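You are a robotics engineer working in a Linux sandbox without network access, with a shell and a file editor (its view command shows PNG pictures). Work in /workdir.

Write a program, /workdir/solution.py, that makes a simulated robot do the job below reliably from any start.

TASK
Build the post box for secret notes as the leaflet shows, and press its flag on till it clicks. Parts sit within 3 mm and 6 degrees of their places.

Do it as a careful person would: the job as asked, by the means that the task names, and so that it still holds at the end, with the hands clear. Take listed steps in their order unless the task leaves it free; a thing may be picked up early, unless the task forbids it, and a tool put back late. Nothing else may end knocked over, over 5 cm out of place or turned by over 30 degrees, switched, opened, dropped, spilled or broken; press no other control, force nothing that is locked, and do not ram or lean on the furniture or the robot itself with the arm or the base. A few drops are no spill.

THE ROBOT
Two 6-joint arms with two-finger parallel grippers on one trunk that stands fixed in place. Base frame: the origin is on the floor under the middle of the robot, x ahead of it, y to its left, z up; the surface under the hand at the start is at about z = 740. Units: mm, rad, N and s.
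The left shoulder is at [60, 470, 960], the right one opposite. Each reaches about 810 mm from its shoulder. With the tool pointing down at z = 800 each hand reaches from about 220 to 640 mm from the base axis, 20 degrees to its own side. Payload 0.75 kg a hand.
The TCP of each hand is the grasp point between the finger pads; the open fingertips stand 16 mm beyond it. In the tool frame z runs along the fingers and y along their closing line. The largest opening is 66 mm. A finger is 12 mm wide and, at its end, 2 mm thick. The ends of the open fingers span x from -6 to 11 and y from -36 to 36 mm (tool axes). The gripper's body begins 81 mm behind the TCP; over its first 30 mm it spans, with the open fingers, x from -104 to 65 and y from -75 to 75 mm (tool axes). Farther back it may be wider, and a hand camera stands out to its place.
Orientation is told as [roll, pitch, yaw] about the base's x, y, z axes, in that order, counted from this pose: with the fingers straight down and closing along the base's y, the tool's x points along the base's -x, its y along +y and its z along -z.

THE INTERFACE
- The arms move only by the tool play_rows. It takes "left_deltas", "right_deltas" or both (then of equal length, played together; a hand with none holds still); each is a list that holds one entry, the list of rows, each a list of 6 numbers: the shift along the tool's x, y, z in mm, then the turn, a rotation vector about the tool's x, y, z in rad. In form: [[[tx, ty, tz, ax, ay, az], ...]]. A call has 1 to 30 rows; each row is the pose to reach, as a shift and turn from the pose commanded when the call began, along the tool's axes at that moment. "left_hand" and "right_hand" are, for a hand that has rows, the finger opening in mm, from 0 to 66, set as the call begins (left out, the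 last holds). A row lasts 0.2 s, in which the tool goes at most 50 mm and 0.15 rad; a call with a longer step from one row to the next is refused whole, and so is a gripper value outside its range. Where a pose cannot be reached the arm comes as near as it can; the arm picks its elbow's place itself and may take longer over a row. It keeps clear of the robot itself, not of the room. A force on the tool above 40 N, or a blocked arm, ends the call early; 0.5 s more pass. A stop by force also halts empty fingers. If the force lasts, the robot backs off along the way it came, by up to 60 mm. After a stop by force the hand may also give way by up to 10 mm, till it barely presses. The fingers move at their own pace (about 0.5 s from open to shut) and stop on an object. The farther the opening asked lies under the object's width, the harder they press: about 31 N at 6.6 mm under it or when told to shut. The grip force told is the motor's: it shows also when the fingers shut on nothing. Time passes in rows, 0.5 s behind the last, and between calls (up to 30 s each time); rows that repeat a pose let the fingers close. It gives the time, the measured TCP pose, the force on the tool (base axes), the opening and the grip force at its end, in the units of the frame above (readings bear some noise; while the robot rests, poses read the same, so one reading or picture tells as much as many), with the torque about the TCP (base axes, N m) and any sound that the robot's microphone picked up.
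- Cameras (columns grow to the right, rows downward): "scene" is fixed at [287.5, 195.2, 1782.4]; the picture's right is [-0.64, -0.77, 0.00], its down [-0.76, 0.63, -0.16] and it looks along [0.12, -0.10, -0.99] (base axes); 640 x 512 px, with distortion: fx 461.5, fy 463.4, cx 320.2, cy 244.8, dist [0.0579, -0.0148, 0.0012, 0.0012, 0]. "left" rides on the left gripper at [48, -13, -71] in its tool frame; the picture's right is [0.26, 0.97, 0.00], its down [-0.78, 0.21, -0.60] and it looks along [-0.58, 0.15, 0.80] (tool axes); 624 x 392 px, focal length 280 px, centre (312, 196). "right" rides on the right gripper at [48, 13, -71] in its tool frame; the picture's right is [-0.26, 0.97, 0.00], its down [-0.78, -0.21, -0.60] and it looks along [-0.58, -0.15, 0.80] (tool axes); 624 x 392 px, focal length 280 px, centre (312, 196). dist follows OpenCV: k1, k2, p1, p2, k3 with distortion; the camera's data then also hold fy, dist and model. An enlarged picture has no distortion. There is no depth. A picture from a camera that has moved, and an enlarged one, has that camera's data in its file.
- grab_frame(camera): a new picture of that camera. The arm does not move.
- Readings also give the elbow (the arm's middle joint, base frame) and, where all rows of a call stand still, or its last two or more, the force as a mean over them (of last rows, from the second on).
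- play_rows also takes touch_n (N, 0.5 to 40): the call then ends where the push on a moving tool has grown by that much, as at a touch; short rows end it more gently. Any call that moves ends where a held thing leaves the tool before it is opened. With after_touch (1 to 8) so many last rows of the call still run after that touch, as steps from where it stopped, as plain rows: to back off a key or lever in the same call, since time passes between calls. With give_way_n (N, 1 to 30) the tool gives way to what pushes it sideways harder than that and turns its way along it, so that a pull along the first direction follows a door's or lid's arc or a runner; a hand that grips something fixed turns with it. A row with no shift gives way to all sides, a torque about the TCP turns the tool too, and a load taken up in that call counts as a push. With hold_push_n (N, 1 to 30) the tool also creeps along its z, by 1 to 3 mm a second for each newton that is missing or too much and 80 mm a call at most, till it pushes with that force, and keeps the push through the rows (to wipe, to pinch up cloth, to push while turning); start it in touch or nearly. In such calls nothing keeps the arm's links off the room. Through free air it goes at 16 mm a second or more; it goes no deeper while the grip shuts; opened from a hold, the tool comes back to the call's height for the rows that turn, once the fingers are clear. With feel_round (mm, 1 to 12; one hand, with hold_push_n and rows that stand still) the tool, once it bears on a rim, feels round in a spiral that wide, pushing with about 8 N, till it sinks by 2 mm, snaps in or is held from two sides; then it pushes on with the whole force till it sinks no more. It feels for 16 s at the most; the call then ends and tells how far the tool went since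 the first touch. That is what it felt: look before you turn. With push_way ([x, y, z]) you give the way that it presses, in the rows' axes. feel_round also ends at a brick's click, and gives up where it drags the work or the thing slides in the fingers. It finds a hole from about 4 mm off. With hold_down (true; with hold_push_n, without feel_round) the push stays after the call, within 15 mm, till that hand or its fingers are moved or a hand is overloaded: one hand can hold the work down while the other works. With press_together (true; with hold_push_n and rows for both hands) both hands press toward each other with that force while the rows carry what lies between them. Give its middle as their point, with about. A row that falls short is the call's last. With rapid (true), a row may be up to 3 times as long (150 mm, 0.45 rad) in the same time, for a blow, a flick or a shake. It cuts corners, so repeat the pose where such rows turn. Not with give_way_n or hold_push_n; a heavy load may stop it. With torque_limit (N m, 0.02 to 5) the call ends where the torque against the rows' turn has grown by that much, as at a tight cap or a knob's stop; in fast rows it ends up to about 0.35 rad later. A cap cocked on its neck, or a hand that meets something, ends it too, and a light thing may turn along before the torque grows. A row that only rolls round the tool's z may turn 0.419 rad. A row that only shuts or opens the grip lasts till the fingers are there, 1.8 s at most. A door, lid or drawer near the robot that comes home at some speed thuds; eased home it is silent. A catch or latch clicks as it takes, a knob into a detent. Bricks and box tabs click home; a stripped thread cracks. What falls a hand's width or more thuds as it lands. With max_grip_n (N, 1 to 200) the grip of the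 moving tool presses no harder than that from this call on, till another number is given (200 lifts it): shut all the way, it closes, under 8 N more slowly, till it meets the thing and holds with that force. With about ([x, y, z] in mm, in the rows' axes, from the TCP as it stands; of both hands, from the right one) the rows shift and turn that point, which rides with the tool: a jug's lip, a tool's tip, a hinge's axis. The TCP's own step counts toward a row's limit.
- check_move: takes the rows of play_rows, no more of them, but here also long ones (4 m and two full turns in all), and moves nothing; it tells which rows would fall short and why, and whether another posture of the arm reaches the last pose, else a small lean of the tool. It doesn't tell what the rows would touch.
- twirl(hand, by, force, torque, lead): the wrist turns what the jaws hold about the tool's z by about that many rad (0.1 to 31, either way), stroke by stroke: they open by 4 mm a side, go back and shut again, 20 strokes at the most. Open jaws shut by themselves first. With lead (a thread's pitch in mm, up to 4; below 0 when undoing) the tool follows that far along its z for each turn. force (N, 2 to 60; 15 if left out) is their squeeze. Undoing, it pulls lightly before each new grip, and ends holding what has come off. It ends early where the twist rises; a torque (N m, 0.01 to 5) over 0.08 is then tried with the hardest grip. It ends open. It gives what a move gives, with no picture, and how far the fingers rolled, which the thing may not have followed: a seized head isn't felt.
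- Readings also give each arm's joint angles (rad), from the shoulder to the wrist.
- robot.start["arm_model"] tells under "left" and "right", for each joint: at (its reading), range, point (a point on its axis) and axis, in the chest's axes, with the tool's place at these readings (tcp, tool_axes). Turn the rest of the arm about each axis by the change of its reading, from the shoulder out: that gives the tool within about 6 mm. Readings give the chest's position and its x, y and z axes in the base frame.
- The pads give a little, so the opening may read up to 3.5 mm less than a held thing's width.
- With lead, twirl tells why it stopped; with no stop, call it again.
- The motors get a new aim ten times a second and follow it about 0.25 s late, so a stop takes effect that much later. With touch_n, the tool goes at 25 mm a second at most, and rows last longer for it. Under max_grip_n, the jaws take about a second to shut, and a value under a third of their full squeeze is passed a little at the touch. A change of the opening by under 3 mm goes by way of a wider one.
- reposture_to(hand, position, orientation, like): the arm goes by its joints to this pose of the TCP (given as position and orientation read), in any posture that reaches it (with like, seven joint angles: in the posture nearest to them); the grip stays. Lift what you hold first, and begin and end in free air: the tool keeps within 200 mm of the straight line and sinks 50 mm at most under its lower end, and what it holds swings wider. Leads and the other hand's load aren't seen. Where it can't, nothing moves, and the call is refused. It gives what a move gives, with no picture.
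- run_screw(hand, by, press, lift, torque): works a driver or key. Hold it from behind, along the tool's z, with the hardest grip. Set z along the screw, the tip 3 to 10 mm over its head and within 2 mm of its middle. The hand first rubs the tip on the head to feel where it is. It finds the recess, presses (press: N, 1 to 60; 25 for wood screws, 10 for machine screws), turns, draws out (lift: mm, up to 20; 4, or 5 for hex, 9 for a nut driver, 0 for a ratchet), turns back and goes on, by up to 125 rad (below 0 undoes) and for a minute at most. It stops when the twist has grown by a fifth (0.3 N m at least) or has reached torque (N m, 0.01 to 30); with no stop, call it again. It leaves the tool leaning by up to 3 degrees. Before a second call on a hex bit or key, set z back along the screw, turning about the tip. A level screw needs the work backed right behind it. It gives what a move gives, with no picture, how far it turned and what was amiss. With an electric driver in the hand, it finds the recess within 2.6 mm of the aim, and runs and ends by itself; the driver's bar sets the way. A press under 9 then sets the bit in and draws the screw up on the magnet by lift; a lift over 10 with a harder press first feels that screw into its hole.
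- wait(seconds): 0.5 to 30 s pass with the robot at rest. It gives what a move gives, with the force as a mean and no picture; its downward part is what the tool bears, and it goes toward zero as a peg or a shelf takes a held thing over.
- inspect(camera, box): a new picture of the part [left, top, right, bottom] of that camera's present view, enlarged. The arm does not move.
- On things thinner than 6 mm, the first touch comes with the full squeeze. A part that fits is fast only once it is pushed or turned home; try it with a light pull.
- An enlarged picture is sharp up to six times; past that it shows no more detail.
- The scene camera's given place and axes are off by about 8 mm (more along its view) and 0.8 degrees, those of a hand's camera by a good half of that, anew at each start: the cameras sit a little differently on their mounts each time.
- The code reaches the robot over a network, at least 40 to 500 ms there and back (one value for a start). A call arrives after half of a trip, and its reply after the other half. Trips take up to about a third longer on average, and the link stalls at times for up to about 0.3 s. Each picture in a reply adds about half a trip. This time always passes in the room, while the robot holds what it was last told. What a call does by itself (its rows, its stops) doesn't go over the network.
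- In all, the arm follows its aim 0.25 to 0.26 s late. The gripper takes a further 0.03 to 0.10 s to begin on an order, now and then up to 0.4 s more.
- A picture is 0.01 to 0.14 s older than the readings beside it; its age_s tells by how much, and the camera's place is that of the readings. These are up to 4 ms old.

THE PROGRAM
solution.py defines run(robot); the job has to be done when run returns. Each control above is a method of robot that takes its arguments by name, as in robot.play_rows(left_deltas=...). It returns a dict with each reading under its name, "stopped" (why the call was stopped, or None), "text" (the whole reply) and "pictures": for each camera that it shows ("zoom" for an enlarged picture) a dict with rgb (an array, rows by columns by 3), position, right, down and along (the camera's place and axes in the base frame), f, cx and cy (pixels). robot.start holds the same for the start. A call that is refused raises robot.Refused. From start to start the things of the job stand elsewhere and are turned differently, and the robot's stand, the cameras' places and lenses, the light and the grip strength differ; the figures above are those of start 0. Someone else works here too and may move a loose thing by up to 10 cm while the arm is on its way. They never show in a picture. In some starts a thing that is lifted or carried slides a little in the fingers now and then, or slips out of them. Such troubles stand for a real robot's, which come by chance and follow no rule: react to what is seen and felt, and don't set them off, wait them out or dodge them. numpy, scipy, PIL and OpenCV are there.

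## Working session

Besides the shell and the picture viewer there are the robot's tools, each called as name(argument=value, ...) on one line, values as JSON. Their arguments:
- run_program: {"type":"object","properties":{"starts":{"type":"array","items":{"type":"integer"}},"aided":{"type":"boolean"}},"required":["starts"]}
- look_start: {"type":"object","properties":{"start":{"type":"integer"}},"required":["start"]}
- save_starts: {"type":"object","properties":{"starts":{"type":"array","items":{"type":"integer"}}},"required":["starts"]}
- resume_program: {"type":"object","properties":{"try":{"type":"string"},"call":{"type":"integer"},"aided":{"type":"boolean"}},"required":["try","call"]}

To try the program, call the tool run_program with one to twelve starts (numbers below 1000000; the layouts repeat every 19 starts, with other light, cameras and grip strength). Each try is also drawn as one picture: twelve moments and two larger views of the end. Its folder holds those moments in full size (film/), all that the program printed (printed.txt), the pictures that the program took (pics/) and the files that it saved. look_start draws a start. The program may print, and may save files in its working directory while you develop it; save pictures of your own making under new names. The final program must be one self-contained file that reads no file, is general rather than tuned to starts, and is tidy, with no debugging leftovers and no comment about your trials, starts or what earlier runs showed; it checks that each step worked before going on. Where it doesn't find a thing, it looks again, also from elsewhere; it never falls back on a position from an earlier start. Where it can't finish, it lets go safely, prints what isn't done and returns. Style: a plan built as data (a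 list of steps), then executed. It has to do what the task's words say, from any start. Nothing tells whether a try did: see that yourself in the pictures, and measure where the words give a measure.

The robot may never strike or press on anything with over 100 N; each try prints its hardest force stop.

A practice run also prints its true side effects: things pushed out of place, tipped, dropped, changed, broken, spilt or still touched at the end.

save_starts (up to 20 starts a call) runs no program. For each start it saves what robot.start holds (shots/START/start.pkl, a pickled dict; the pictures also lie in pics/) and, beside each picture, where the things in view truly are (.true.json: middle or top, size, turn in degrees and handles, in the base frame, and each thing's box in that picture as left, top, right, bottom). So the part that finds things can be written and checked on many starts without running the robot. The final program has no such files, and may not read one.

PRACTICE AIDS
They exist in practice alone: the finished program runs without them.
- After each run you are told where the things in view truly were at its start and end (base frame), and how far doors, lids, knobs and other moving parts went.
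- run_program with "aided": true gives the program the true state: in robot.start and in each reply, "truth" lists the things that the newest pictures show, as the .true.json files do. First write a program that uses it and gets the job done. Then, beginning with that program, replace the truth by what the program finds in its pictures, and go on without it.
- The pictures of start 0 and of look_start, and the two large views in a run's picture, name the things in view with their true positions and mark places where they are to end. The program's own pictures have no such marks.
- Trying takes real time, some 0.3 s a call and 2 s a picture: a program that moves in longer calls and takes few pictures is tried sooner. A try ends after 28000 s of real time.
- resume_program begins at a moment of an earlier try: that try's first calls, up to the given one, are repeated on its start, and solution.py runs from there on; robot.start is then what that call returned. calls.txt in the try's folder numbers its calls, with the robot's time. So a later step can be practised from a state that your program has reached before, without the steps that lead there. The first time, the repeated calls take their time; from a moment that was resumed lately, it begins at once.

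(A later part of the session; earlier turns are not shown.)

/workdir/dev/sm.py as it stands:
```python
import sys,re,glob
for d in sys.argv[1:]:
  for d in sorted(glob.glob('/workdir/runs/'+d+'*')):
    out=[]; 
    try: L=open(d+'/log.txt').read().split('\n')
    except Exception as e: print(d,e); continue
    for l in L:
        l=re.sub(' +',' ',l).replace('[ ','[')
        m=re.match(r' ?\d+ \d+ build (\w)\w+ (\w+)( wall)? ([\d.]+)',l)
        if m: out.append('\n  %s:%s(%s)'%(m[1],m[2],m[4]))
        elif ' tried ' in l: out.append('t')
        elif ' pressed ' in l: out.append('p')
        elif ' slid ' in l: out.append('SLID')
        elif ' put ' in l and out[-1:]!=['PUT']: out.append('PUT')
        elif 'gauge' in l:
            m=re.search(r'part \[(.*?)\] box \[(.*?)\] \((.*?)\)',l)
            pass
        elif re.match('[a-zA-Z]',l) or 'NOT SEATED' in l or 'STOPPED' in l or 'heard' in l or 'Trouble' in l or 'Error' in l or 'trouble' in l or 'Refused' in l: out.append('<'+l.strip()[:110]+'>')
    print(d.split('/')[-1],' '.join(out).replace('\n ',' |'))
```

```bash
cd /workdir; python dev/sm.py 047_; grep -v "sink\|sight\|pennant\| down \| closed \| ready \|gauge" runs/047_start195/log.txt | cut -c1-150 | sed -n '18,$p'
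```

```text
047_start10 PUT SLID  | l:post(0.02) t  | l:post(0.02) t  | l:post(0.02) t t  | l:post(0.02) t PUT  | r:yellow(0.78) t  | l:blue(0.28) t SLID  | r:blue(2.12) t  | l:red(0.02) t  | l:roof(0.02) t  | l:flag(0.11) t <call 540 play_rows heard: snap> <The post box is built.> <real time 1471 cpu 204>
047_start184 SLID  | r:post(0.02) t  | r:post(0.02) t SLID  | l:post(0.06) t t SLID  | l:post(1.09) t  | r:yellow(0.02) t  | r:blue(0.02) t  | r:blue(0.02) t  | r:red(0.02) t t  | l:roof(0.62) t  | r:flag(0.75) t <call 520 play_rows heard: snap> <The post box is built.> <real time 1393 cpu 202>
047_start193 PUT SLID  | r:post(0.08) t t  | r:post(0.48) t  | l:post(0.03) t p SLID  | l:post(0.49) t t  | r:yellow(0.03) t  | r:blue(1.03) t  | r:blue(0.02) t  | r:red(0.44) t  | l:roof(0.03) t  | r:flag(0.84) t <call 564 play_rows heard: snap> <The post box is built.> <real time 1514 cpu 232>
047_start194 SLID  | l:post(0.11) t  | l:post(0.02) t  | l:post(0.02) t  | l:post(0.02) t  | r:yellow(0.1) t  | r:blue(0.35) t  | r:blue(0.12) t  | l:red(0.32) t  | l:roof(0.02) t PUT  | l:flag(0.27) t <call 503 play_rows heard: snap> <The post box is built.> <real time 1350 cpu 185>
047_start195 PUT  | l:post(0.68) t  | l:post(0.23) t  | l:post(0.06) t SLID  | l:post(1.86) <call 231 play_rows STOPPED stopped in row 17 (left hand): the held thing left the tool; the commanded pose is > <stand the fourth post in the base: the post slipped out of the fingers> <stand the fourth post in the base: no way to bring the post to its seat> <stand the fourth post in the base: the fingers met something at the post> SLID SLID SLID SLID SLID <stand the fourth post in the base: no way to bring the post to its seat> PUT <call 436 play_rows STOPPED stopped in row 1 (right hand): the held thing left the tool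; the commanded pose is > <stand the fourth post in the base: the post slipped out of the fingers> PUT  | r:post(0.06) t PUT  | r:yellow(0.66) t  | r:blue(0.45) t  | r:blue(0.28) t  | r:red(0.02) t  | l:roof(0.89) <put the roof on: the roof is not where it was>  | l:roof(0.91) t  | r:flag(0.74) t <call 780 play_rows heard: snap> <The post box is built.> <real time 1987 cpu 314>
047_start196 PUT SLID  | r:post(0.03) t t t t  | r:post(0.81) t SLID  | l:post(0.22) t  | l:post(0.02) t t t  | r:yellow(0.02) t  | r:blue(0.8) t  | r:blue(0.02) t  | r:red(0.41) t  | l:roof(0.02) t  | r:flag(0.9) t <call 581 play_rows heard: snap> <The post box is built.> <real time 1504 cpu 210>
047_start197 SLID  | l:post(0.14) t  | l:post(0.03) t  | l:post(0.02) t  | l:post(0.02) t t t  | r:yellow(0.47) t  | l:blue(0.28) t SLID  | r:blue(1.33) t  | l:red(0.02) t  | l:roof(0.02) t t  | r:flag(1.77) t <call 541 play_rows heard: snap> <The post box is built.> <real time 1400 cpu 188>
047_start198 SLID  | r:post(0.05) t  | r:post(0.28) t SLID  | l:post(0.41) t t t t  | l:post(0.02) t  | r:yellow(0.48) t  | r:blue(0.86) t t  | r:blue(0.02) t  | r:red(0.02) t  | l:roof(0.28) t  | r:flag(0.92) t <call 543 play_rows heard: snap> <The post box is built.> <real time 1492 cpu 210>
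047_start199  | l:post(0.95) t  | l:post(0.28) t  | l:post(0.05) t t t t t  | l:post(0.02) t PUT  | r:yellow(0.02) t  | r:blue(0.35) t  | r:blue(0.02) t  | r:red(0.92) t  | l:roof(0.13) t  | l:flag(1.42) t <call 533 play_rows heard: snap> <The post box is built.> <real time 1390 cpu 188>
047_start200 PUT SLID  | l:post(0.02) t  | l:post(0.02) t t  | l:post(0.02) t  | l:post(0.02) t PUT  | r:yellow(0.59) t  | l:blue(0.28) t SLID  | r:blue(1.67) t  | l:red(0.02) t  | l:roof(0.02) t  | l:flag(0.13) t <call 548 play_rows heard: snap> <The post box is built.> <real time 1408 cpu 204>
047_start201  | l:post(0.27) t  | r:post(0.1) t  | l:post(0.44) t  | l:post(0.02) t t t  | r:yellow(0.14) t  | r:blue(0.45) t  | r:blue(0.02) t  | r:red(0.02) t  | l:roof(0.29) t  | r:flag(0.46) t <call 470 play_rows heard: snap> <The post box is built.> <real time 1219 cpu 176>
047_start202  | r:post(0.08) t t  | r:post(0.28) t t t  | r:post(0.35) t t SLID  | l:post(0.43) t t t t t t t  | r:yellow(0.02) t  | r:blue(0.32) t  | r:blue(0.02) t  | r:red(0.91) t  | l:roof(0.28) t PUT  | l:flag(1.15) t <call 623 play_rows heard: snap> <The post box is built.> <real time 1622 cpu 224>
 130   345 build left post 0.23 [535.96 165.69 740.  ] [-42. -42.   6.] [ 0.  0. 62.] 10.0
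 134   362 v034 spot 0.82 0.82 [535.44 164.45 741.45] 1.0
 158   427 l tried [-0.06 -0.3   8.37 -0.45 -0.1  -0.56] F [-1.2  2.8  0.3] w 19.1 trim [-4. -5. 10.] 8.5
 166   446 v038 examine 0.87 0.8 [0.14 0.12 0.1 ] [0.08 0.1  0.01]
 166   446 v039 examine 0.87 0.82 [0.1  0.19 0.31] [0.28 0.19 0.16]
 166   446 build left post 0.06 [487.   233.23 740.  ] [-42.  42.   6.] [ 0.  0. 62.] 10.0
 170   462 v040 spot 0.88 0.88 [487.09 231.3  740.29] 0.2
 195   528 l tried [-0.16 -0.31  8.99 -0.   -0.23  0.18] F [-1.2  0.6  1.2] w 19.2 trim [-4. -4. -1.] 9.0
 202   545 v044 examine 0.90 0.85 [0.08 0.09 0.04] [ 0.04  0.13 -0.01]
 202   545 v045 examine 0.90 0.85 [0.02 0.14 0.18] [0.21 0.2  0.1 ]
 202   545 slide left [481.62  53.66   1.19] [419.2    3.7    1.59] [42. 42. 68.] 0.32
 207   568 v046 spot 0.89 0.71 [482.7   54.1  740.21] 0.0
 217   595 l slid [ 5.27  3.14  0.74  0.06 -0.27  0.75] F [ 6.4 -1.8  2.8] w 19.2 trim [0. 0. 0.]
 221   603 v047 spot 0.90 0.84 [426.26   7.66 740.22] 1.3
 221   603 build left post 1.86 [529.42 235.83 740.  ] [-42. -42.   6.] [ 0.  0. 76.] 29.0
 223   609 v048 spot 0.87 0.87 [529.48 234.93 739.57] 0.7
   call 231 play_rows STOPPED stopped in row 17 (left hand): the held thing left the tool; the commanded pose is now the measured one
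stand the fourth post in the base: the post slipped out of the fingers
 247   650 v058 fallen 0.74 scene post [518.62 -45.37 770.26] [-0.97  0.22  0.13]
 247   650 v059 clutter 1269
 247   650 edge 356.0
 254   692 v060 study 0.79 post [518.98 -41.35 763.25] [-0.95  0.17  0.26]
 254   692 v061 study 0.92 post [522.38 -42.09 762.97] [-0.95  0.17  0.26]
 254   692 foot [464.84 -33.42 796.85] [479.64 -34.36 774.74] [565.12 -49.82 751.2 ]
stand the fourth post in the base: no way to bring the post to its seat
 267   703 v071 fallen 0.69 scene post [518.92 -45.62 770.74] [-0.97  0.26  0.  ]
 269   703 v072 fallen 0.70 scene post [518.81 -44.84 768.41] [ 0.97 -0.25 -0.04]
 271   703 v073 fallen 0.73 scene post [517.73 -45.37 770.99] [-0.97  0.26  0.02]
 271   703 v074 clutter 1269
 271   703 edge 356.0
 276   748 v075 study 0.95 post [519.79 -42.6  762.06] [-0.95  0.17  0.26]
 276   748 v076 study 0.95 post [519.8  -42.6  762.05] [-0.95  0.17  0.26]
 276   748 foot [479.64 -34.36 774.74] [477.04 -35.06 773.89] [562.55 -50.14 750.21]
 276   748 righting right post [ 0.  0. 76.] 60.0
 278   754 v077 spot 0.77 0.77 [566.22 -50.38 749.42] -0.3
stand the fourth post in the base: the fingers met something at the post
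 302   782 v087 fallen 0.72 scene post [518.58 -45.41 770.41] [ 0.97 -0.22 -0.13]
 304   782 v088 fallen 0.71 scene post [518.76 -44.87 768.54] [ 0.97 -0.25 -0.05]
 306   782 v089 fallen 0.75 scene post [519.85 -44.18 765.64] [-0.95  0.29 -0.11]
 306   782 v090 clutter 1269
 306   782 edge 356.0
 312   834 v091 study 0.82 post [517.39 -41.36 763.97] [-0.96  0.19  0.21]
 312   834 v092 study 0.95 post [522.33 -42.28 762.67] [-0.95  0.17  0.26]
 312   834 foot [566.22 -50.38 749.42] [565.09 -49.94 750.94] [479.56 -34.63 774.4 ]
 312   834 slide left [425.28   7.17   1.63] [425.28  -5.26   1.43] [42. 42. 68.] 0.32
 315   848 v093 spot 0.89 0.83 [425.94   7.26 740.65] -0.0
 322   866 l slid [ 1.42  2.67  1.45  0.28 -0.05  0.18] F [-2.7  5.6  4.2] w 19.1 trim [0. 0. 0.]
 326   873 v094 spot 0.91 0.81 [428.41  -1.1  740.48] 1.6
 326   873 slide right [428.38  -1.14   3.03] [415.91 -26.06  -3.05] [42. 42. 68.] 0.32
 329   887 v095 spot 0.86 0.79 [428.79  -2.63 739.71] 0.2
 336   905 r slid [-1.66  2.83 -0.13  0.13 -0.11  0.47] F [4.3 5.4 1.2] w 19.4 trim [0. 0. 0.]
 340   913 v096 spot 0.91 0.78 [413.7  -21.4  739.62] 0.8
 340   913 slide right [413.7  -21.44  -3.03] [413.7  -33.86  -3.03] [42. 42. 68.] 0.32
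 342   920 v097 spot 0.87 0.78 [413.7  -21.38 740.07] 0.0
 349   935 r slid [-1.3   2.03  2.3   0.18  0.21 -0.03] F [ 2.   4.9 -1.5] w 19.3 trim [0. 0. 0.]
 353   942 v098 spot 0.90 0.8 [411.26 -31.77 739.77] 1.2
 353   942 slide right [411.26 -31.8   -3.01] [411.26 -44.23  -3.01] [ 42. -42.  68.] 0.32
 355   950 v099 spot 0.94 0.87 [409.99 -31.13 739.63] -0.1
 361   964 r slid [-1.91  2.8   2.22  0.4   0.12  0.57] F [ 3.1  6.2 -1.2] w 19.1 trim [0. 0. 0.]
 365   971 v100 spot 0.94 0.85 [411.98 -39.86 739.38] 1.5
 365   971 slide right [411.98 -39.89  -2.97] [411.98 -52.32  -2.97] [42. 42. 68.] 0.32
 367   982 v101 spot 0.90 0.84 [413.38 -37.99 739.9 ] -0.0
 373   997 r slid [-0.57  2.85  0.14  0.27 -0.04  0.25] F [-0.2  1.7  1.7] w 19.1 trim [0. 0. 0.]
 377  1004 v102 spot 0.93 0.86 [410.57 -48.48 739.74] 0.8
stand the fourth post in the base: no way to bring the post to its seat
 390  1015 v112 fallen 0.84 scene post [523.39 -59.29 756.08] [0.99 0.13 0.  ]
 390  1015 v113 clutter 1260
 390  1015 edge 356.0
 397  1062 v114 study 0.78 post [523.86 -56.83 750.85] [0.99 0.12 0.03]
 397  1062 v115 study 0.86 post [525.29 -56.49 749.3 ] [0.99 0.12 0.01]
 397  1062 foot [565.09 -49.94 750.94] [569.93 -50.88 749.68] [480.64 -62.11 748.93]
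 397  1062 righting right post [ 0.  0. 45.] 77.0
 400  1076 v116 spot 0.93 0.93 [571.11 -50.25 750.93] 0.2
 414  1136 r put [ 530.53 -281.51  772.15] F [-1.5 -0.1  0.7] w 19.0 trim [0. 0. 0.] [ 1.34 -0.25  8.1 ]
 415  1138 r put [ 530.44 -281.81  769.82] F [-2.1 -1.6  1.8] w 19.0 trim [0. 0. 0.] [ 1.24 -0.56  5.76]
 416  1140 r put [ 531.22 -281.05  769.07] F [0.  0.2 0.5] w 19.0 trim [0. 0. 0.] [2.08 0.24 5.02]
 417  1142 r put [ 531.27 -280.94  766.73] F [-0.3 -0.4  1.9] w 19.0 trim [0. 0. 0.] [2.14 0.35 2.68]
 418  1145 r put [ 531.16 -281.14  764.75] F [-1.7 -0.5  3.3] w 19.0 trim [0. 0. 0.] [2.03 0.15 0.7 ]
 424  1168 v117 spot 0.92 0.92 [ 554.28 -241.71  750.42] -0.0
 424  1168 righting right post [ 0.  0. 14.] 52.0
 428  1186 v118 spot 0.90 0.9 [ 554.22 -241.07  751.54] 0.1
   call 436 play_rows STOPPED stopped in row 1 (right hand): the held thing left the tool; the commanded pose is now the measured one
stand the fourth post in the base: the post slipped out of the fingers
 452  1214 v128 fallen 0.90 scene post [ 530.2  -281.47  755.22] [-0.53 -0.85 -0.01]
 452  1214 v129 clutter 1262
 452  1214 edge 356.0
 457  1252 v130 study 0.85 post [ 532.74 -278.59  749.78] [-0.53 -0.85 -0.  ]
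 457  1252 v131 study 0.85 post [ 532.74 -278.59  749.79] [-0.53 -0.85 -0.  ]
 457  1252 foot [ 553.04 -241.17  774.94] [ 556.46 -240.35  749.83] [ 509.02 -316.84  749.74]
 457  1252 righting right post [ 0.  0. 76.] 52.0
 459  1259 v132 spot 0.87 0.87 [ 557.42 -239.65  751.73] 0.0
 472  1307 r put [ 526.04 -288.87  834.7 ] F [-2.3 -1.3  2.5] w 18.7 trim [0. 0. 0.] [ 1.15 -0.09 11.35]
 473  1309 r put [ 526.07 -288.76  832.98] F [-1.  -0.4  1.4] w 18.7 trim [0. 0. 0.] [ 1.3  -0.01  9.64]
 474  1311 r put [ 526.13 -288.49  831.28] F [-1.1  0.1  1.1] w 18.7 trim [0. 0. 0.] [1.33 0.25 7.93]
 475  1314 r put [ 525.57 -288.66  826.36] F [-1.2 -0.2  0.7] w 18.7 trim [0. 0. 0.] [0.63 0.04 2.99]
 476  1316 r put [ 525.84 -288.38  825.36] F [-2.2 -0.1  0.8] w 18.7 trim [0. 0. 0.] [0.99 0.34 2.  ]
 477  1318 r put [ 525.87 -288.36  823.01] F [-1.4 -0.2  0.4] w 18.7 trim [0. 0. 0.] [ 1.01  0.37 -0.34]
 478  1320 r put [ 526.27 -288.07  822.97] F [-2.8  0.   5.2] w 18.7 trim [0. 0. 0.] [ 1.45  0.77 -0.35]
 482  1332 v133 spot 0.90 0.9 [ 533.11 -277.54  741.03] 90.3
 482  1332 build right post 0.06 [ 533.11 -277.54  740.  ] [-42.  42.   6.] [ 0.  0. 62.] 10.0
 484  1340 v134 spot 0.90 0.9 [ 534.42 -279.16  741.09] -0.2
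 512  1417 r tried [-0.2  -0.08  9.02  0.14 -0.06  0.18] F [-2.3 -3.1  1.3] w 19.0 trim [ 9. -5. -9.] 9.1
 520  1437 v138 examine 0.91 0.89 [ 0.23 -0.17 -0.02] [-0.08 -0.   -0.31]
 520  1437 v139 examine 0.91 0.89 [ 0.32 -0.31 -0.07] [-0.29 -0.2  -0.21]
 524  1451 v140 spot 0.89 0.89 [ 409.15 -198.7   741.86] 0.3
 537  1489 r put [ 526.58 -278.66  768.32] F [-1.1 -0.6  1.6] w 16.9 trim [0. 0. 0.] [-2.07  0.06  6.31]
 538  1491 r put [ 527.1  -278.21  765.81] F [ 0.1 -0.5  1.6] w 16.9 trim [0. 0. 0.] [-1.56  0.52  3.83]
 539  1493 r put [ 526.43 -278.3   763.65] F [-2.1 -0.5  2.8] w 16.9 trim [0. 0. 0.] [-2.21  0.44  1.64]
 540  1496 r put [ 526.74 -278.16  763.55] F [-3.1 -1.9  6. ] w 16.9 trim [0. 0. 0.] [-1.92  0.59  1.56]
 544  1509 v141 spot 0.86 0.86 [ 529.63 -280.74  741.31] -0.7
 544  1509 build right yellow wall 0.66 [ 556.88 -159.12  746.  ] [42. -0. 20.] [ 0.  0. 61.] 19.0
 546  1518 v142 spot 0.93 0.9 [ 557.94 -158.21  745.46] 0.1
 571  1574 r tried [ 0.59 -0.49 73.22 -0.02  0.27 -0.19] F [-0.1  1.   1.7] w 2.8 trim [ 8. -5. -0.] 73.2
 583  1609 v146 examine 0.90 0.91 [-0.26 -0.03  0.28] [0.04 0.08 0.04]
 583  1609 v147 examine 0.90 0.9 [-0.24 -0.04  0.39] [0.04 0.07 0.04]
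 583  1609 build right blue wall 0.45 [ 519.75 -158.03  745.52] [ 0. 42. 20.] [ 0.  0. 61.] 19.0
 587  1627 v148 spot 0.90 0.88 [ 520.02 -158.09  745.57] -0.1
 612  1697 r tried [ 0.49 -0.92 72.86 -0.51 -0.3  -0.09] F [0.2 0.1 1.9] w 2.7 trim [-10.   2.   5.] 73.2
 624  1732 v152 examine 0.85 0.73 [0.56 0.01 0.06] [-0.02 -0.09  0.03]
 624  1732 v153 examine 0.86 0.76 [ 1.46 -3.97 -0.35] [ 0.66 -1.35  0.05]
 624  1732 build right blue wall 0.28 [ 596.12 -158.86  745.35] [ -0. -42.  20.] [ 0.  0. 61.] 19.0
 629  1755 v154 spot 0.93 0.87 [ 595.42 -158.43  745.69] 0.2
 655  1828 r tried [-0.19 -0.23 71.99 -0.78  0.01 -0.08] F [0.5 0.4 1.7] w 3.0 trim [-7. -1. -2.] 72.4
 667  1863 v158 examine 0.87 0.78 [-0.12  0.04 -0.04] [-0.07 -0.04 -0.05]
 667  1863 v159 examine 0.87 0.82 [ 1.45  1.38 -0.26] [-1.66 -2.37 -0.26]
 667  1863 build right red wall 0.02 [ 481.19 -157.98  746.25] [-42.   0.  20.] [ 0.  0. 61.] 10.0
 672  1888 v160 spot 0.90 0.87 [ 481.85 -157.83  745.97] -0.1
 694  1943 r tried [-0.54 -0.29 70.94  0.08  0.5  -0.17] F [0.8 1.6 0.9] w 2.8 trim [5. 1. 4.] 71.0
 706  1978 v164 examine 0.87 0.82 [-0.31  0.03  0.04] [-0.02 -0.12  0.08]
 706  1978 v165 examine 0.86 0.77 [-1.43  4.04  0.11] [-0.3   1.59  0.14]
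 706  1978 build left roof 0.89 [678.55 213.63 740.  ] [ 0.  0. 90.] [ 0.  0. 34.] 29.0
 710  2000 v166 spot 0.09 0.09 [653.71 214.91 739.95] -6.9
 712  2003 v167 spot 0.07 0.07 [695.99 235.78 740.8 ] 2.4
put the roof on: the roof is not where it was
 719  2008 v173 clutter 1260
 719  2008 edge 356.0
 719  2008 build left roof 0.91 [640.41 295.97 740.  ] [ 0.  0. 90.] [ 0.  0. 34.] 19.0
 721  2024 v174 spot 0.80 0.8 [638.35 293.11 740.42] 0.1
 746  2090 l tried [ 0.34  0.16  0.95 -0.6   0.1  -0.11] F [-0.8  2.3  0.1] w 20.7 trim [ -4. -10.   2.] 1.4
 752  2105 v178 examine 0.82 0.81 [ 0.71 -0.21  0.1 ] [-0.24 -0.29 -0.25]
 752  2105 v179 examine 0.82 0.81 [ 0.74 -0.26  0.15] [-0.24 -0.29 -0.27]
 752  2105 build right flag 0.74 [ 527.53 -284.26  740.  ] [  0.   0. 132.] [ 0.   0.  11.5] 0.0
 756  2127 v180 spot 0.82 0.82 [ 531.07 -281.96  741.2 ] 0.1
 779  2188 r tried [-0.08  0.23  2.61 -2.1   1.5   2.74] F [0.6 0.5 1.5] w 16.9 trim [ 3. -5. 35.] 2.8
   call 780 play_rows heard: snap
 784  2201 v184 examine 0.82 0.81 [0.99 0.74 0.52] [ 0.55 -0.28  0.71]
 784  2201 v185 examine 0.84 0.81 [1.04 0.84 0.79] [ 0.55 -0.16  1.53]
The post box is built.
real time 1987 cpu 314
```

View /workdir/runs/047_start195/film.png

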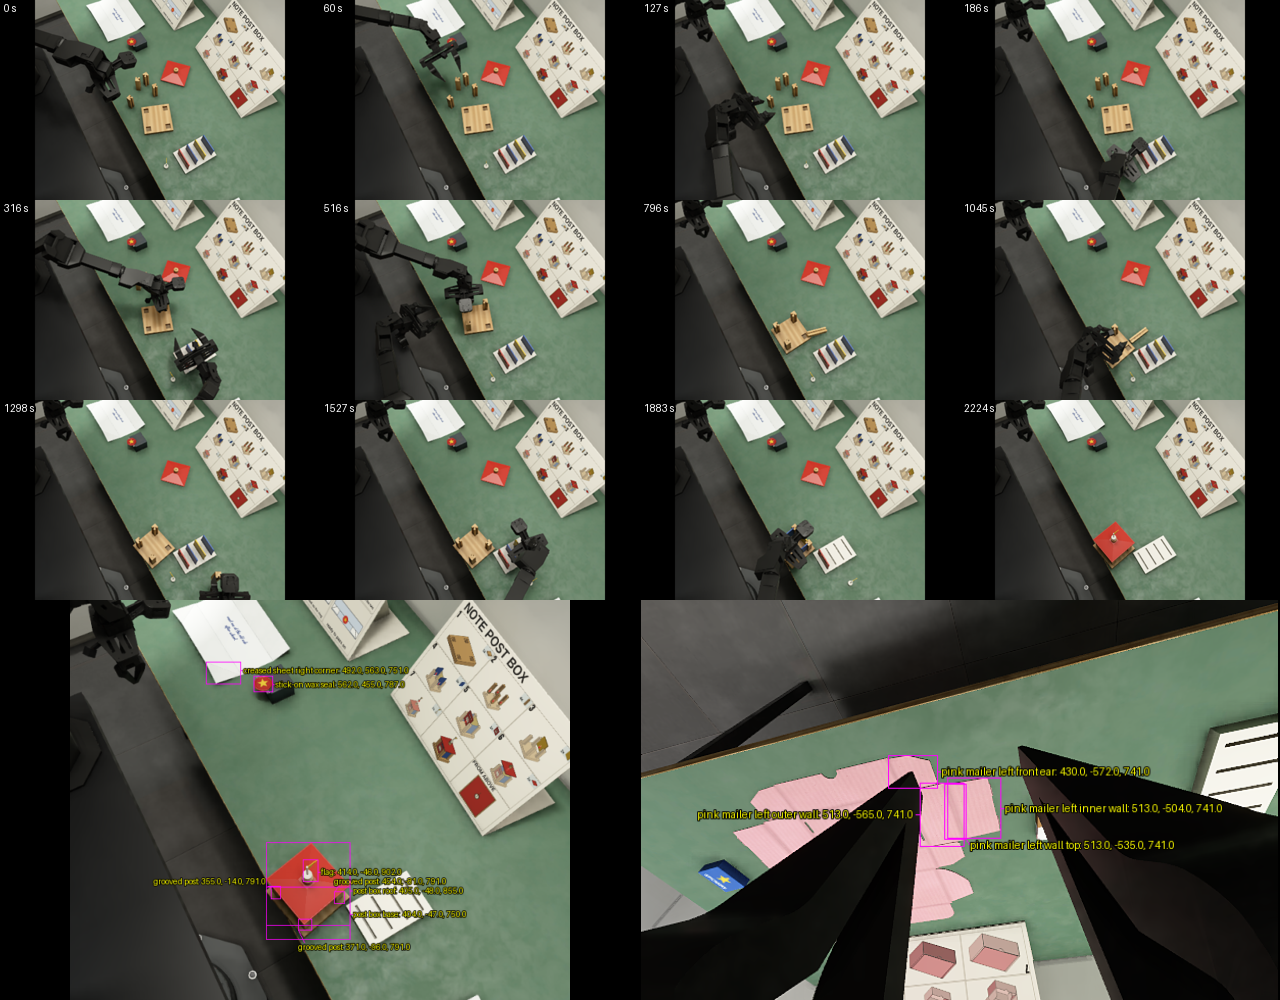

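```bash
cd /workdir; ls; ls runs | tail -30; wc -l dev/src/*.py
```

```text
a.png
dev
pics
runs
shots
solution.py
start0
044_start178
044_start179
044_start180
045_start181
045_start182
045_start183
045_start184
045_start185
045_start186
045_start187
045_start188
045_start189
045_start190
045_start191
045_start192
046_start182
046_start184
046_start192
047_start10
047_start184
047_start193
047_start194
047_start195
047_start196
047_start197
047_start198
047_start199
047_start200
047_start201
047_start202
   133 dev/src/10_geometry.py
   241 dev/src/20_shapes.py
   321 dev/src/30_vision.py
   262 dev/src/40_arm.py
   157 dev/src/50_plan.py
   253 dev/src/60_table.py
   364 dev/src/70_survey.py
   446 dev/src/80_job.py
    46 dev/src/90_run.py
  2223 total
```

```bash
cd /workdir; cat dev/src/80_job.py
```

```text
# ---------------------------------------------------------------- the job

# How a part may slip between the pads: shifts along the tool's axes and a swing about the closing line.
SLIPS = grid(np.arange(-5, 6) * 1.5, (-1, 0, 1), np.arange(-4, 9) * 1.5, np.arange(-12, 13) * 0.03)
SLIP_FRAMES = np.array([pose(slip[:3], pitch(slip[3])) for slip in SLIPS])
WOBBLE = {"roof": (0.03, 0.08, 0.05), "flag": (0.008, 0.08, 0.02)}  # round things may also turn in the fingers


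def slipped_frames(views, arm, others):
    """The few frames that the held part most likely has, going by the pictures."""
    frames = arm.tool @ inv(arm.grasp.frame) @ arm.grasp.pinch @ SLIP_FRAMES @ inv(arm.grasp.pinch)
    merits = sum(edge_merits(view, arm.load, others, frames) for view in views)
    merits -= 0.03 * norm(SLIPS / (6, 2, 8, 0.2), axis=1)
    for _ in range(4):
        yield frames[merits.argmax()]
        merits[norm((SLIPS - SLIPS[merits.argmax()]) / (2.5, 2.5, 2.5, 0.06), axis=1) < 1.3] = -np.inf


class Job(Lookout):
    """The steps that build the box."""

    # picking up and putting down

    def spot(self, arm, part):
        """Looks at a part from the hand, if need be again from farther back, and corrects its pose.
        Tells whether it is there."""
        root, was = part.holder or part, (part.holder or part).frame
        spreads = (10, 10, 1), (0.004, 0.004, 0.05 if part.kind == "flag" else 0.15)
        guesses = [nudged(was, np.array([x, y, 0, 0, 0, yaw]))
                   for x, y, yaw in grid((0, -12, 12), (0, -12, 12), (0, -0.05, 0.05))]
        for back in (0, 70):
            if back:
                arm.move(arm.raised(drawn_back(arm.tool, back), TABLE))
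            view = arm.picture(np.vstack([body.corners for body in self.group(part)]), 25)
            fit = self.locate(view, root, guesses, 10, [*self.things, arm.body()], spreads)
            note(fit, "spot", round(fit.support([part]), 2), part.position, np.degrees(wrap(yaw_of(root.frame) - yaw_of(was))).round(1))
            if min(fit.support(), fit.support([part])) > 0.5:
                return True
            self.put(root, was)
        return False

    def seize(self, arm, part, grasp):
        """Closes the fingers on a part."""
        self.park(arm.partner)
        self.travel(arm, drawn_back(part.frame @ grasp.frame, STANDOFF), opening=OPEN)
        if not self.spot(arm, part):
            raise Trouble(f"the {part.kind} is not where it was")
        tool = part.frame @ grasp.frame
        if norm(rotvec(tool[:3, :3].T @ arm.tool[:3, :3])) > 0.3 or not arm.reaches(tool, -4):
            raise Trouble(f"the {part.kind} doesn't stand as it seemed to")
        arm.grasp = grasp
        if part.kind == "base" and grasp.pinch[2, 3] < BASE_TOP:
            arm.move(shifted(tool, UP * 30), 10, opening=grasp.opening)
            arm.settle(shifted(tool, UP * 30), 2.0)
            arm.plumb(-6, 1.0)
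            for height in (20, 16, 13, 10, 5, 0):
                if arm.tool[2, 3] > tool[2, 3] + height:
                    arm.sink(shifted(tool, UP * height), (0, 0, 16))
        else:
            arm.move(drawn_back(tool, 50), opening=grasp.opening)
            arm.settle(drawn_back(tool, 42), 1.5)
            arm.move(tool, 4)
            arm.settle(tool, (1.0, 1.0, 1.3), tries=4 * (norm(arm.tool[:3, 3] - tool[:3, 3]) < 7))
        note(arm, "down", tool)
        if norm(arm.tool[:3, 3] - tool[:3, 3]) > 5.5:
            raise Trouble(f"the fingers met something at the {part.kind}")
        arm.fingers(0)
        note(arm, "closed", tool)
        if abs(arm.width - grasp.width + 1) > min(3.5, grasp.width / 2):
            raise Trouble(f"the fingers missed the {part.kind}")
        slip = difference(inv(arm.tool) @ part.frame @ grasp.pinch, inv(grasp.frame) @ grasp.pinch)
        arm.grip = nudged(inv(grasp.frame) @ grasp.pinch, slip * (1, 0, 1, 0, 1, 0)) @ inv(grasp.pinch)
        arm.opening = grasp.width

    def pick(self, arm, part, grasp):
        self.seize(arm, part, grasp)
        arm.load, arm.clicked, part.holder = part, False, None
        arm.move(shifted(arm.tool, UP * 25), 6)

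    def let_go(self, arm):
        """Opens the fingers and draws them back."""
        arm.load = None
        arm.fingers(arm.grasp.opening)
        arm.move(drawn_back(arm.tool, RETREAT), 6)
        arm.grasp = None

    def put_down(self, arm, path=()):
        """Puts the held part on a free spot, off the base's path."""
        part, grasp = arm.load, arm.hold
        frame = self.resting_place(arm, part, grasp, path)
        if frame is None:
            hanging = pose(rotation=DOWNWARD) @ arm.grip
            rest = shifted(hanging, -UP * apply(hanging, part.shape.points)[:, 2].min())
            frame = self.spare_place(arm, part, grasp, (), rest)
        if frame is None:
            raise Trouble(f"no room to put the {part.kind} down")

        def offset():
            return part.middle - apply(frame, part.shape.middle)

        self.park(arm.partner)
        self.travel(arm, shifted(frame, UP * 28) @ inv(arm.grip))
        arm.settle(shifted(frame, UP * 23) @ inv(arm.grip), 3.0)
        arm.plumb(12 - offset()[2], 1.5)
        idle = arm.force[2]
        for _ in range(12):
            if offset()[2] < -6 or arm.force[2] > idle + (2.5 if offset()[2] < 3 else 6):
                break
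            arm.plumb(-2.5, 0.5)
            note(arm, "put", None, offset())
        part.frame = shifted(frame, offset() * (1, 1, 0))
        self.let_go(arm)
        self.look_at(arm, part, self.besides(part))
        if not self.spot(arm, part):
            raise Trouble(f"the {part.kind} doesn't stand where it was put")
        part.frame = shifted(part.frame, UP * (frame[2, 3] - part.position[2]))

    def stand_up(self):
        """Stands fallen parts up again, as far as they can be reached."""
        for part in self.standing * 2:
            way = self.righting(part) if part.kind in LYING and part.fallen else None
            if way:
                note("righting", way[0].name, part.kind, way[2].pinch[:3, 3], np.degrees(np.arccos(-way[2].frame[2, 2])).round())
                self.pick(*way)
                self.put_down(way[0])

    def move_aside(self, parts, path=()):
        """Moves one of the parts to where it is out of the way and easily taken; tells whether it could."""
        way = self.clearing(parts, path)
        if way:
            self.pick(*way)
            self.put_down(way[0], path)
        return bool(way)

    def slide_base(self, arm, grasp, path):
        """Draws the base along a path, the gripped spot lifted a little."""
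        note("slide", arm.name, place_of(path[0]), place_of(path[-1]), grasp.pinch[:3, 3], round(grasp.cost, 2))
        self.seize(arm, self.base, grasp)
        here = upright(*place_of(self.base.frame))
        grip = inv(here) @ arm.tool
        tools = [arm.tool] + [shifted(frame @ grip, UP * 3) for frame in (here, *path[3:])]
        arm.follow([step for start, end in itertools.pairwise(tools) for step in line(start, end, 3)])
        arm.settle(path[-1] @ grip, 3.0)
        note(arm, "slid", path[-1] @ grip)
        self.put(self.base, upright(*place_of(arm.tool @ inv(grip))))
        self.let_go(arm)
        arm.fingers(OPEN)
        if not self.spot(arm, self.base):
            raise Trouble("the base did not come along")

    def make_room(self, kind):
        """Clears the flag away and slides the base as needed; gives the choice for the next part of this kind."""
        self.lay_down(kind)
        if kind not in ("roof", "flag") and len(self.free_arms) == 2:
            self.move_aside([flag for flag in self.loose("flag") if self.in_the_way(flag)])
        stuck, choice = [], self.choose(kind, self.ways(kind))
        for _ in range(10 * (kind != "flag")):
            path, blockers = self.slide_path(kind, choice[0] <= HANDY, stuck)
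            handle = self.best_handle(path) if path and not blockers else None
            if handle:
                self.slide_base(*handle)
            elif blockers and not self.move_aside(blockers, path):
                stuck += blockers
            choice = self.choose(kind, self.ways(kind))
            if not handle and not blockers:
                break
        if choice[0] > 2 and kind not in WALLS:
            holders = [arm for arm in self.arms if arm.load]
            if holders:
                self.put_down(holders[0])
            else:
                self.move_aside(self.loose(kind))
            choice = self.choose(kind, self.ways(kind))
        if choice[0] == np.inf:
            raise Trouble(f"no way to bring the {kind} to its seat")
        return choice

    # putting in

    def target(self, kind, seat):
        """Where a seat is, going by the parts that it enters."""
        holders = [thing for thing in self.box[1:] if thing.kind == ("roof" if kind == "flag" else "post")]
        if kind == "post":
            return self.base.frame @ seat
        if kind in WALLS:
            holders = sorted(holders, key=lambda post: norm(post.seat[:3, 3] - seat[:3, 3]))[:2]
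        top = (0, 0, KNOB_TOP if kind == "flag" else POST_HEIGHT)
        ideal = np.array([apply(self.base.frame @ holder.seat, top) for holder in holders])
        actual = np.array([apply(holder.frame, top) for holder in holders])
        arms = ideal - ideal.mean(0)
        twist = np.cross(arms, actual - ideal)[:, 2].sum() / max((arms ** 2).sum(), 1)
        return nudged(self.base.frame @ seat, np.r_[(actual - ideal).mean(0), 0, 0, twist])

    def watch(self, arm, seat):
        """Brings the other hand's camera to where it sees the held part enter its seat."""
        watcher, kind = arm.partner, arm.load.kind
        target = self.base.frame @ seat
        corners = rectangle(*FOOT[kind]) + rectangle(*np.add(FOOT[kind], 5))
        mouth = apply(target, [(x, y, DEPTH[kind] + 1) for x, y in corners])
        lowest, rise = target @ inv(arm.grip), max(DEPTH[kind] + HOVER, CLEAR - target[2, 3])
        sweep = [arm.body(frame) for frame in (arm.tool, lowest, drawn_back(lowest, RETREAT),
                                               *line(lowest, shifted(lowest, UP * rise), 35))]
        middle = mouth.mean(0) + UP * (0 if kind in ("roof", "flag") else 20)
        toward = middle - watcher.shoulder
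        radial, own = math.atan2(toward[1], toward[0]), yaw_of(arm.tool @ pose(rotation=DOWNWARD))
        ranked = []
        for azimuth, elevation, distance in grid(radial + np.linspace(-1.5, 1.5, 17), (0.3, 0.45, 0.6, 0.75, 0.9),
                                                 (230, 270, 320)):
            frame = watcher.viewpoint(middle, distance, azimuth, elevation)
            if watcher.reaches(frame, 5):
                eye, hidden = (frame @ watcher.mount)[:3, 3], np.zeros(len(mouth), bool)
                for body in self.besides(arm.load) + sweep[:1]:
                    hidden |= body.hides(mouth, eye, -0.5)
                if kind in WALLS:
                    angle = abs(abs(wrap(azimuth - yaw_of(target) + QUARTER, np.pi)) - 0.4)
                else:
                    angle = 0.4 * abs(math.cos(azimuth - own))
                ranked.append((3 * hidden.mean() + distance / 300 + angle + 0.1 * abs(azimuth - radial)
                               + 2 * abs(elevation - {"roof": 0.3, "flag": 0.45}.get(kind, 0.7)), frame))
        for _, frame in sorted(ranked, key=lambda entry: entry[0] + self.whim()):
            route = [watcher.tool] + watcher.route(frame, self.floor(watcher))
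            if clearance(frame, OPEN, self.besides()) > 25 and \
                    all(clearance(step, OPEN, sweep) > 22 for step in reversed(route)):
                watcher.follow(route[1:], opening=OPEN)
                watcher.way_back, watcher.seen_mount = route[::-1], watcher.mount
                return
        raise Trouble("no place to watch from")

    def resting(self, shift):
        """The prior of the base: it lies on the table, about where it was."""
        return Prior(self.base, (shift, shift, 1.5), (0.008, 0.008, 0.03), frame=upright(*place_of(self.base.frame)))

    def gauge(self, arm, search=5.0):
        """Measures the held part, which may have slipped in the fingers, and the box together, from both hands."""
        part, watcher, box = arm.load, arm.partner, self.box
        points = np.vstack([body.corners for body in (part, *box)])
        views = [arm.picture(points, 5 + search), watcher.picture(points, 5 + search)]
        camera, others = views[1].camera, [*self.things, arm.body(), watcher.body()]
        camera.frame = watcher.tool @ watcher.seen_mount
        before = Poses(camera, part, *box)
        priors = [self.resting(3 + search), Prior(camera, 4, 0.008), *seat_priors(box[1:])]
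        for reach in (search, 18, 30):
            before.restore()
            fit = Fit(views, box, priors, others, (7, 4), [box], reach)
            if fit.support() > 0.6:
                break
        aligned = Prior(camera, fit.uncertainty(camera)[:3].max(), 0.001)

        def held():
            if part.kind == "flag":
                part.frame = pennant_facing(views[0], part, 30)
            return Prior(part, (2, 1, 2), WOBBLE.get(part.kind, (0.012, 0.08, 0.012)), pivot=arm.grasp.pinch)

        def merit(fit):
            return min(fit.support([part]), fit.support([part], views[1]) + 0.1)

        def tried(frame, bonus=0.0):
            camera.frame, part.frame = aligned.frame, frame
            return merit(Fit(views, [part], [held(), aligned], others, (8, 5, 3, 2))) + bonus, Poses(camera, part)

        guesses = list(slipped_frames(views, arm, others))
        results = [tried(part.frame, 0.03), *map(tried, guesses)]
        max(results, key=lambda result: result[0])[1].restore()
        for body in box:
            body.frame = camera.frame @ inv(aligned.frame) @ body.frame
        fit = Fit(views, [part, *box], [*priors, held()], others, (5, 3, 2))
        note(fit, "gauge", part, box, [round(r[0], 2) for r in results], reach, aligned.spread[0].round(1))
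        if min(merit(fit), fit.support(box)) <= 0.35 - 0.02 * self.setbacks:
            before.restore()
            raise Trouble(f"can't make out the {part.kind} at the box")
        watcher.seen_mount, arm.grip = inv(watcher.tool) @ camera.frame, inv(arm.tool) @ part.frame

    def offset(self, part, seat):
        """How far a part is from its seat, in the seat's axes."""
        return difference(inv(self.target(part.kind, seat)) @ part.frame, np.eye(4))

    def over(self, arm, seat, height):
        """The tool frame that holds the part this high over its seat."""
        return self.target(arm.load.kind, seat) @ pose((0, 0, height)) @ inv(arm.grip)

    def height(self, part, seat):
        """How far the highest corner of a part's foot is above its seat."""
        foot = np.c_[rectangle(*FOOT[part.kind]), np.zeros(4)]
        return apply(inv(self.target(part.kind, seat)) @ part.frame, foot)[:, 2].max()

    def lined_up(self, part, seat):
        offset = self.offset(part, seat)
        return norm(offset[:2]) < 4 and norm(offset[3:5]) < 0.08 and abs(offset[5]) < 0.07

    def descend(self, arm, seat, height, step=0.35):
        arm.sink(self.over(arm, seat, height), arm.grip[:3, 3], step)
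        note(arm, "sink", self.offset(arm.load, seat))

    def enter(self, arm, seat):
        """Lines the held part up on a slow way down and tries it lightly in its seat; tells whether it went in."""
        part, depth = arm.load, DEPTH[arm.load.kind]
        if not arm.trim.any() or np.abs(arm.trim).max() > 0.02 or tilt_of(part.frame) > 0.03:
            arm.move(self.over(arm, seat, depth + HOVER), 6)
            arm.settle(self.over(arm, seat, depth + HOVER), 2.0, arm.grip[:3, 3])
        arm.plumb(-6, 1.0)
        for height in (12, 9):
            self.descend(arm, seat, depth + height)
        self.gauge(arm)
        note(arm, "ready", self.offset(part, seat))
        for height in (6, 3.5, 1.5, -1.5, -4.5):
            if self.offset(part, seat)[2] > depth + height:
                self.descend(arm, seat, depth + height)
        self.gauge(arm)
        note(arm, "tried", self.offset(part, seat), self.height(part, seat).round(1))
        return arm.clicked or (self.height(part, seat) < depth - 2 and self.lined_up(part, seat))

    def sway(self, arm, seat):
        """Sways a wall across its grooves, so that an edge that rides on a groove's lip drops in.
        Near the top it goes on down meanwhile."""
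        for aside in (5, -7.5, 1.5):
            height = self.offset(arm.load, seat)[2]
            drop, width = (5, 1.0) if height > 50 else (0, 1.3)
            self.descend(arm, seat @ pose((aside * width, 0, 0)), height - drop, 0.6)

    def press_home(self, arm, seat):
        """Lowers a part that has entered, with more force only where it resists; tells whether it got home.
        The flag is home when it clicks."""
        part, clicks = arm.load, arm.load.kind == "flag"
        for push in (5, 9, 15, 22, 28)[:4 + clicks]:
            if part.kind in WALLS and self.offset(part, seat)[2] > 8:
                self.sway(arm, seat)
            for _ in range(15):
                height = self.offset(part, seat)[2]
                if arm.clicked if clicks else height < -2.5 or (height < 1.5 and arm.force[2] > 3.5) \
                        or (height < 3 and arm.force[2] > 9 and part.kind != "roof"):
                    return True
                if arm.force[2] > push:
                    break
                if height > 10:
                    self.descend(arm, seat, max(height - 20, 6), 1.2)
                else:
                    self.descend(arm, seat, height - 3.5, 0.5)
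            self.gauge(arm)
            note(arm, "pressed", self.offset(part, seat), self.height(part, seat).round(1))
            caught = clicks and push > 5 and self.offset(part, seat)[2] > 3.5
            if caught or not self.lined_up(part, seat):
                break
        return False

    def withdraw(self, arm, seat):
        """Draws the part back up over its seat, unless the box comes along; tells whether it came free."""
        part, depth = arm.load, DEPTH[arm.load.kind]
        if self.offset(part, seat)[2] < depth - 6:
            arm.move(shifted(arm.tool, UP * 12), 1)
            self.gauge(arm, 12)
            lifted = self.base.position[2] - TABLE
            note(arm, "lifted", self.offset(part, seat), lifted)
            if lifted > 4:
                arm.plumb(-lifted - 2, 1)
                self.gauge(arm, 12)
                return False
        arm.plumb(depth + HOVER - self.offset(part, seat)[2], 2)
        return True

    def insert(self, arm, seat):
        part, top, free = arm.load, DEPTH[arm.load.kind] + HOVER, True
        self.park(arm.partner)
        self.travel(arm, self.over(arm, seat, top))
        self.watch(arm, seat)
        self.gauge(arm, 12)
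        for _ in range(15):
            if not all(arm.reaches(self.over(arm, seat, height), -4) for height in (0, top - HOVER / 2)):
                raise Trouble(f"the {part.kind} has turned in the fingers")
            if part.kind == "flag" and flag_cost(arm, arm.hold) == np.inf:
                raise Trouble("the flag has slid in the fingers")
            if (not free or self.enter(arm, seat)) and self.press_home(arm, seat):
                return
            free = self.withdraw(arm, seat)
        raise Trouble(f"the {part.kind} won't go in")

    def seated(self, part, views):
        """Whether two views show a part in its seat. If they don't, the part is noted where they show it."""
        box, others = self.box, [*self.things, *(arm.body() for arm in self.arms)]
        rest, middle = [body for body in box if body is not part], pose(part.shape.middle)
        priors = [self.resting(10), Prior(views[1].camera, 4, 0.008), *seat_priors(rest[1:])]

        def fitted(prior, *search):
            fit = Fit(views, box, [*priors, prior], others, *search)
            error = difference(inv(self.base.frame @ part.seat @ middle) @ part.frame @ middle, np.eye(4))
            note(fit, "examine", round(fit.support([part]), 2), error[:3], np.degrees(error[3:]))
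            return fit.support([part]), (np.abs(error) < (2.5, 2.5, 2.0, 0.03, 0.03, 0.08)).all(), Poses(*box)

        in_seat, stays, poses = fitted(*seat_priors([part]), (7, 5, 3, 2), [box], 10)
        free, near, _ = fitted(Prior(part, 4, 0.06, self.base, part.seat), (9, 7, 5, 3, 2), [rest, [part]], 8)
        if (near and free > 0.45) or (stays and in_seat > max(free - (0.12 if part.kind in WALLS else 0.03), 0.6)):
            poses.restore()
            return True
        return False

    def examine(self, arm, part):
        """Makes sure that a part sits in its seat: at a glance from both hands, or else from two clear sides."""
        watcher, points, before = arm.partner, np.vstack([body.corners for body in self.box]), Poses(*self.box)
        views = [arm.picture(points, 12), watcher.picture(points, 12)]
        views[1].camera.frame = watcher.tool @ watcher.seen_mount
        part.home = self.seated(part, views) or arm.clicked
        if not part.home:
            before.restore()
            part.home = self.seated(part, self.two_views(part, self.besides(part), points, 12))
        if not part.home:
            part.seat = inv(self.base.frame) @ part.frame
            raise Trouble(f"the {part.kind} doesn't sit right")

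    def build_in(self, kind, count):
        """Sees to it that so many parts of a kind are in the box."""
        while sum(part.kind == kind and part.home for part in self.box) < count:
            _, arm, part, grasp, seat = self.make_room(kind)
            note("build", arm.name, kind, round(float(_), 2), part.position, seat[:3, 3], grasp.pinch[:3, 3], np.degrees(np.arccos(-grasp.frame[2, 2])).round())
            if not arm.load:
                self.pick(arm, part, grasp)
            self.insert(arm, seat)
            part.holder, part.seat, part.frame = self.base, seat, self.target(kind, seat)
            self.let_go(arm)
            self.examine(arm, part)

    # when things go wrong

    def back_off(self):
        """Takes the hands out of the work; a held part comes along."""
        for arm in self.arms:
            if arm.load:
                arm.move(shifted(arm.tool, UP * max(CLEAR - arm.load.position[2], 5)), 4)
            elif arm.grasp:
                self.let_go(arm)

    def recover(self):
        self.back_off()
        self.survey()
        self.stand_up()

    def hands_clear(self):
        self.back_off()
        for arm in self.arms:
            self.park(arm)

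    def lay_down(self, kept=None):
        """Puts down what the hands hold, but for a part of the kept kind."""
        for arm in self.arms:
            if arm.load and arm.load.kind != kept:
                self.put_down(arm)
```

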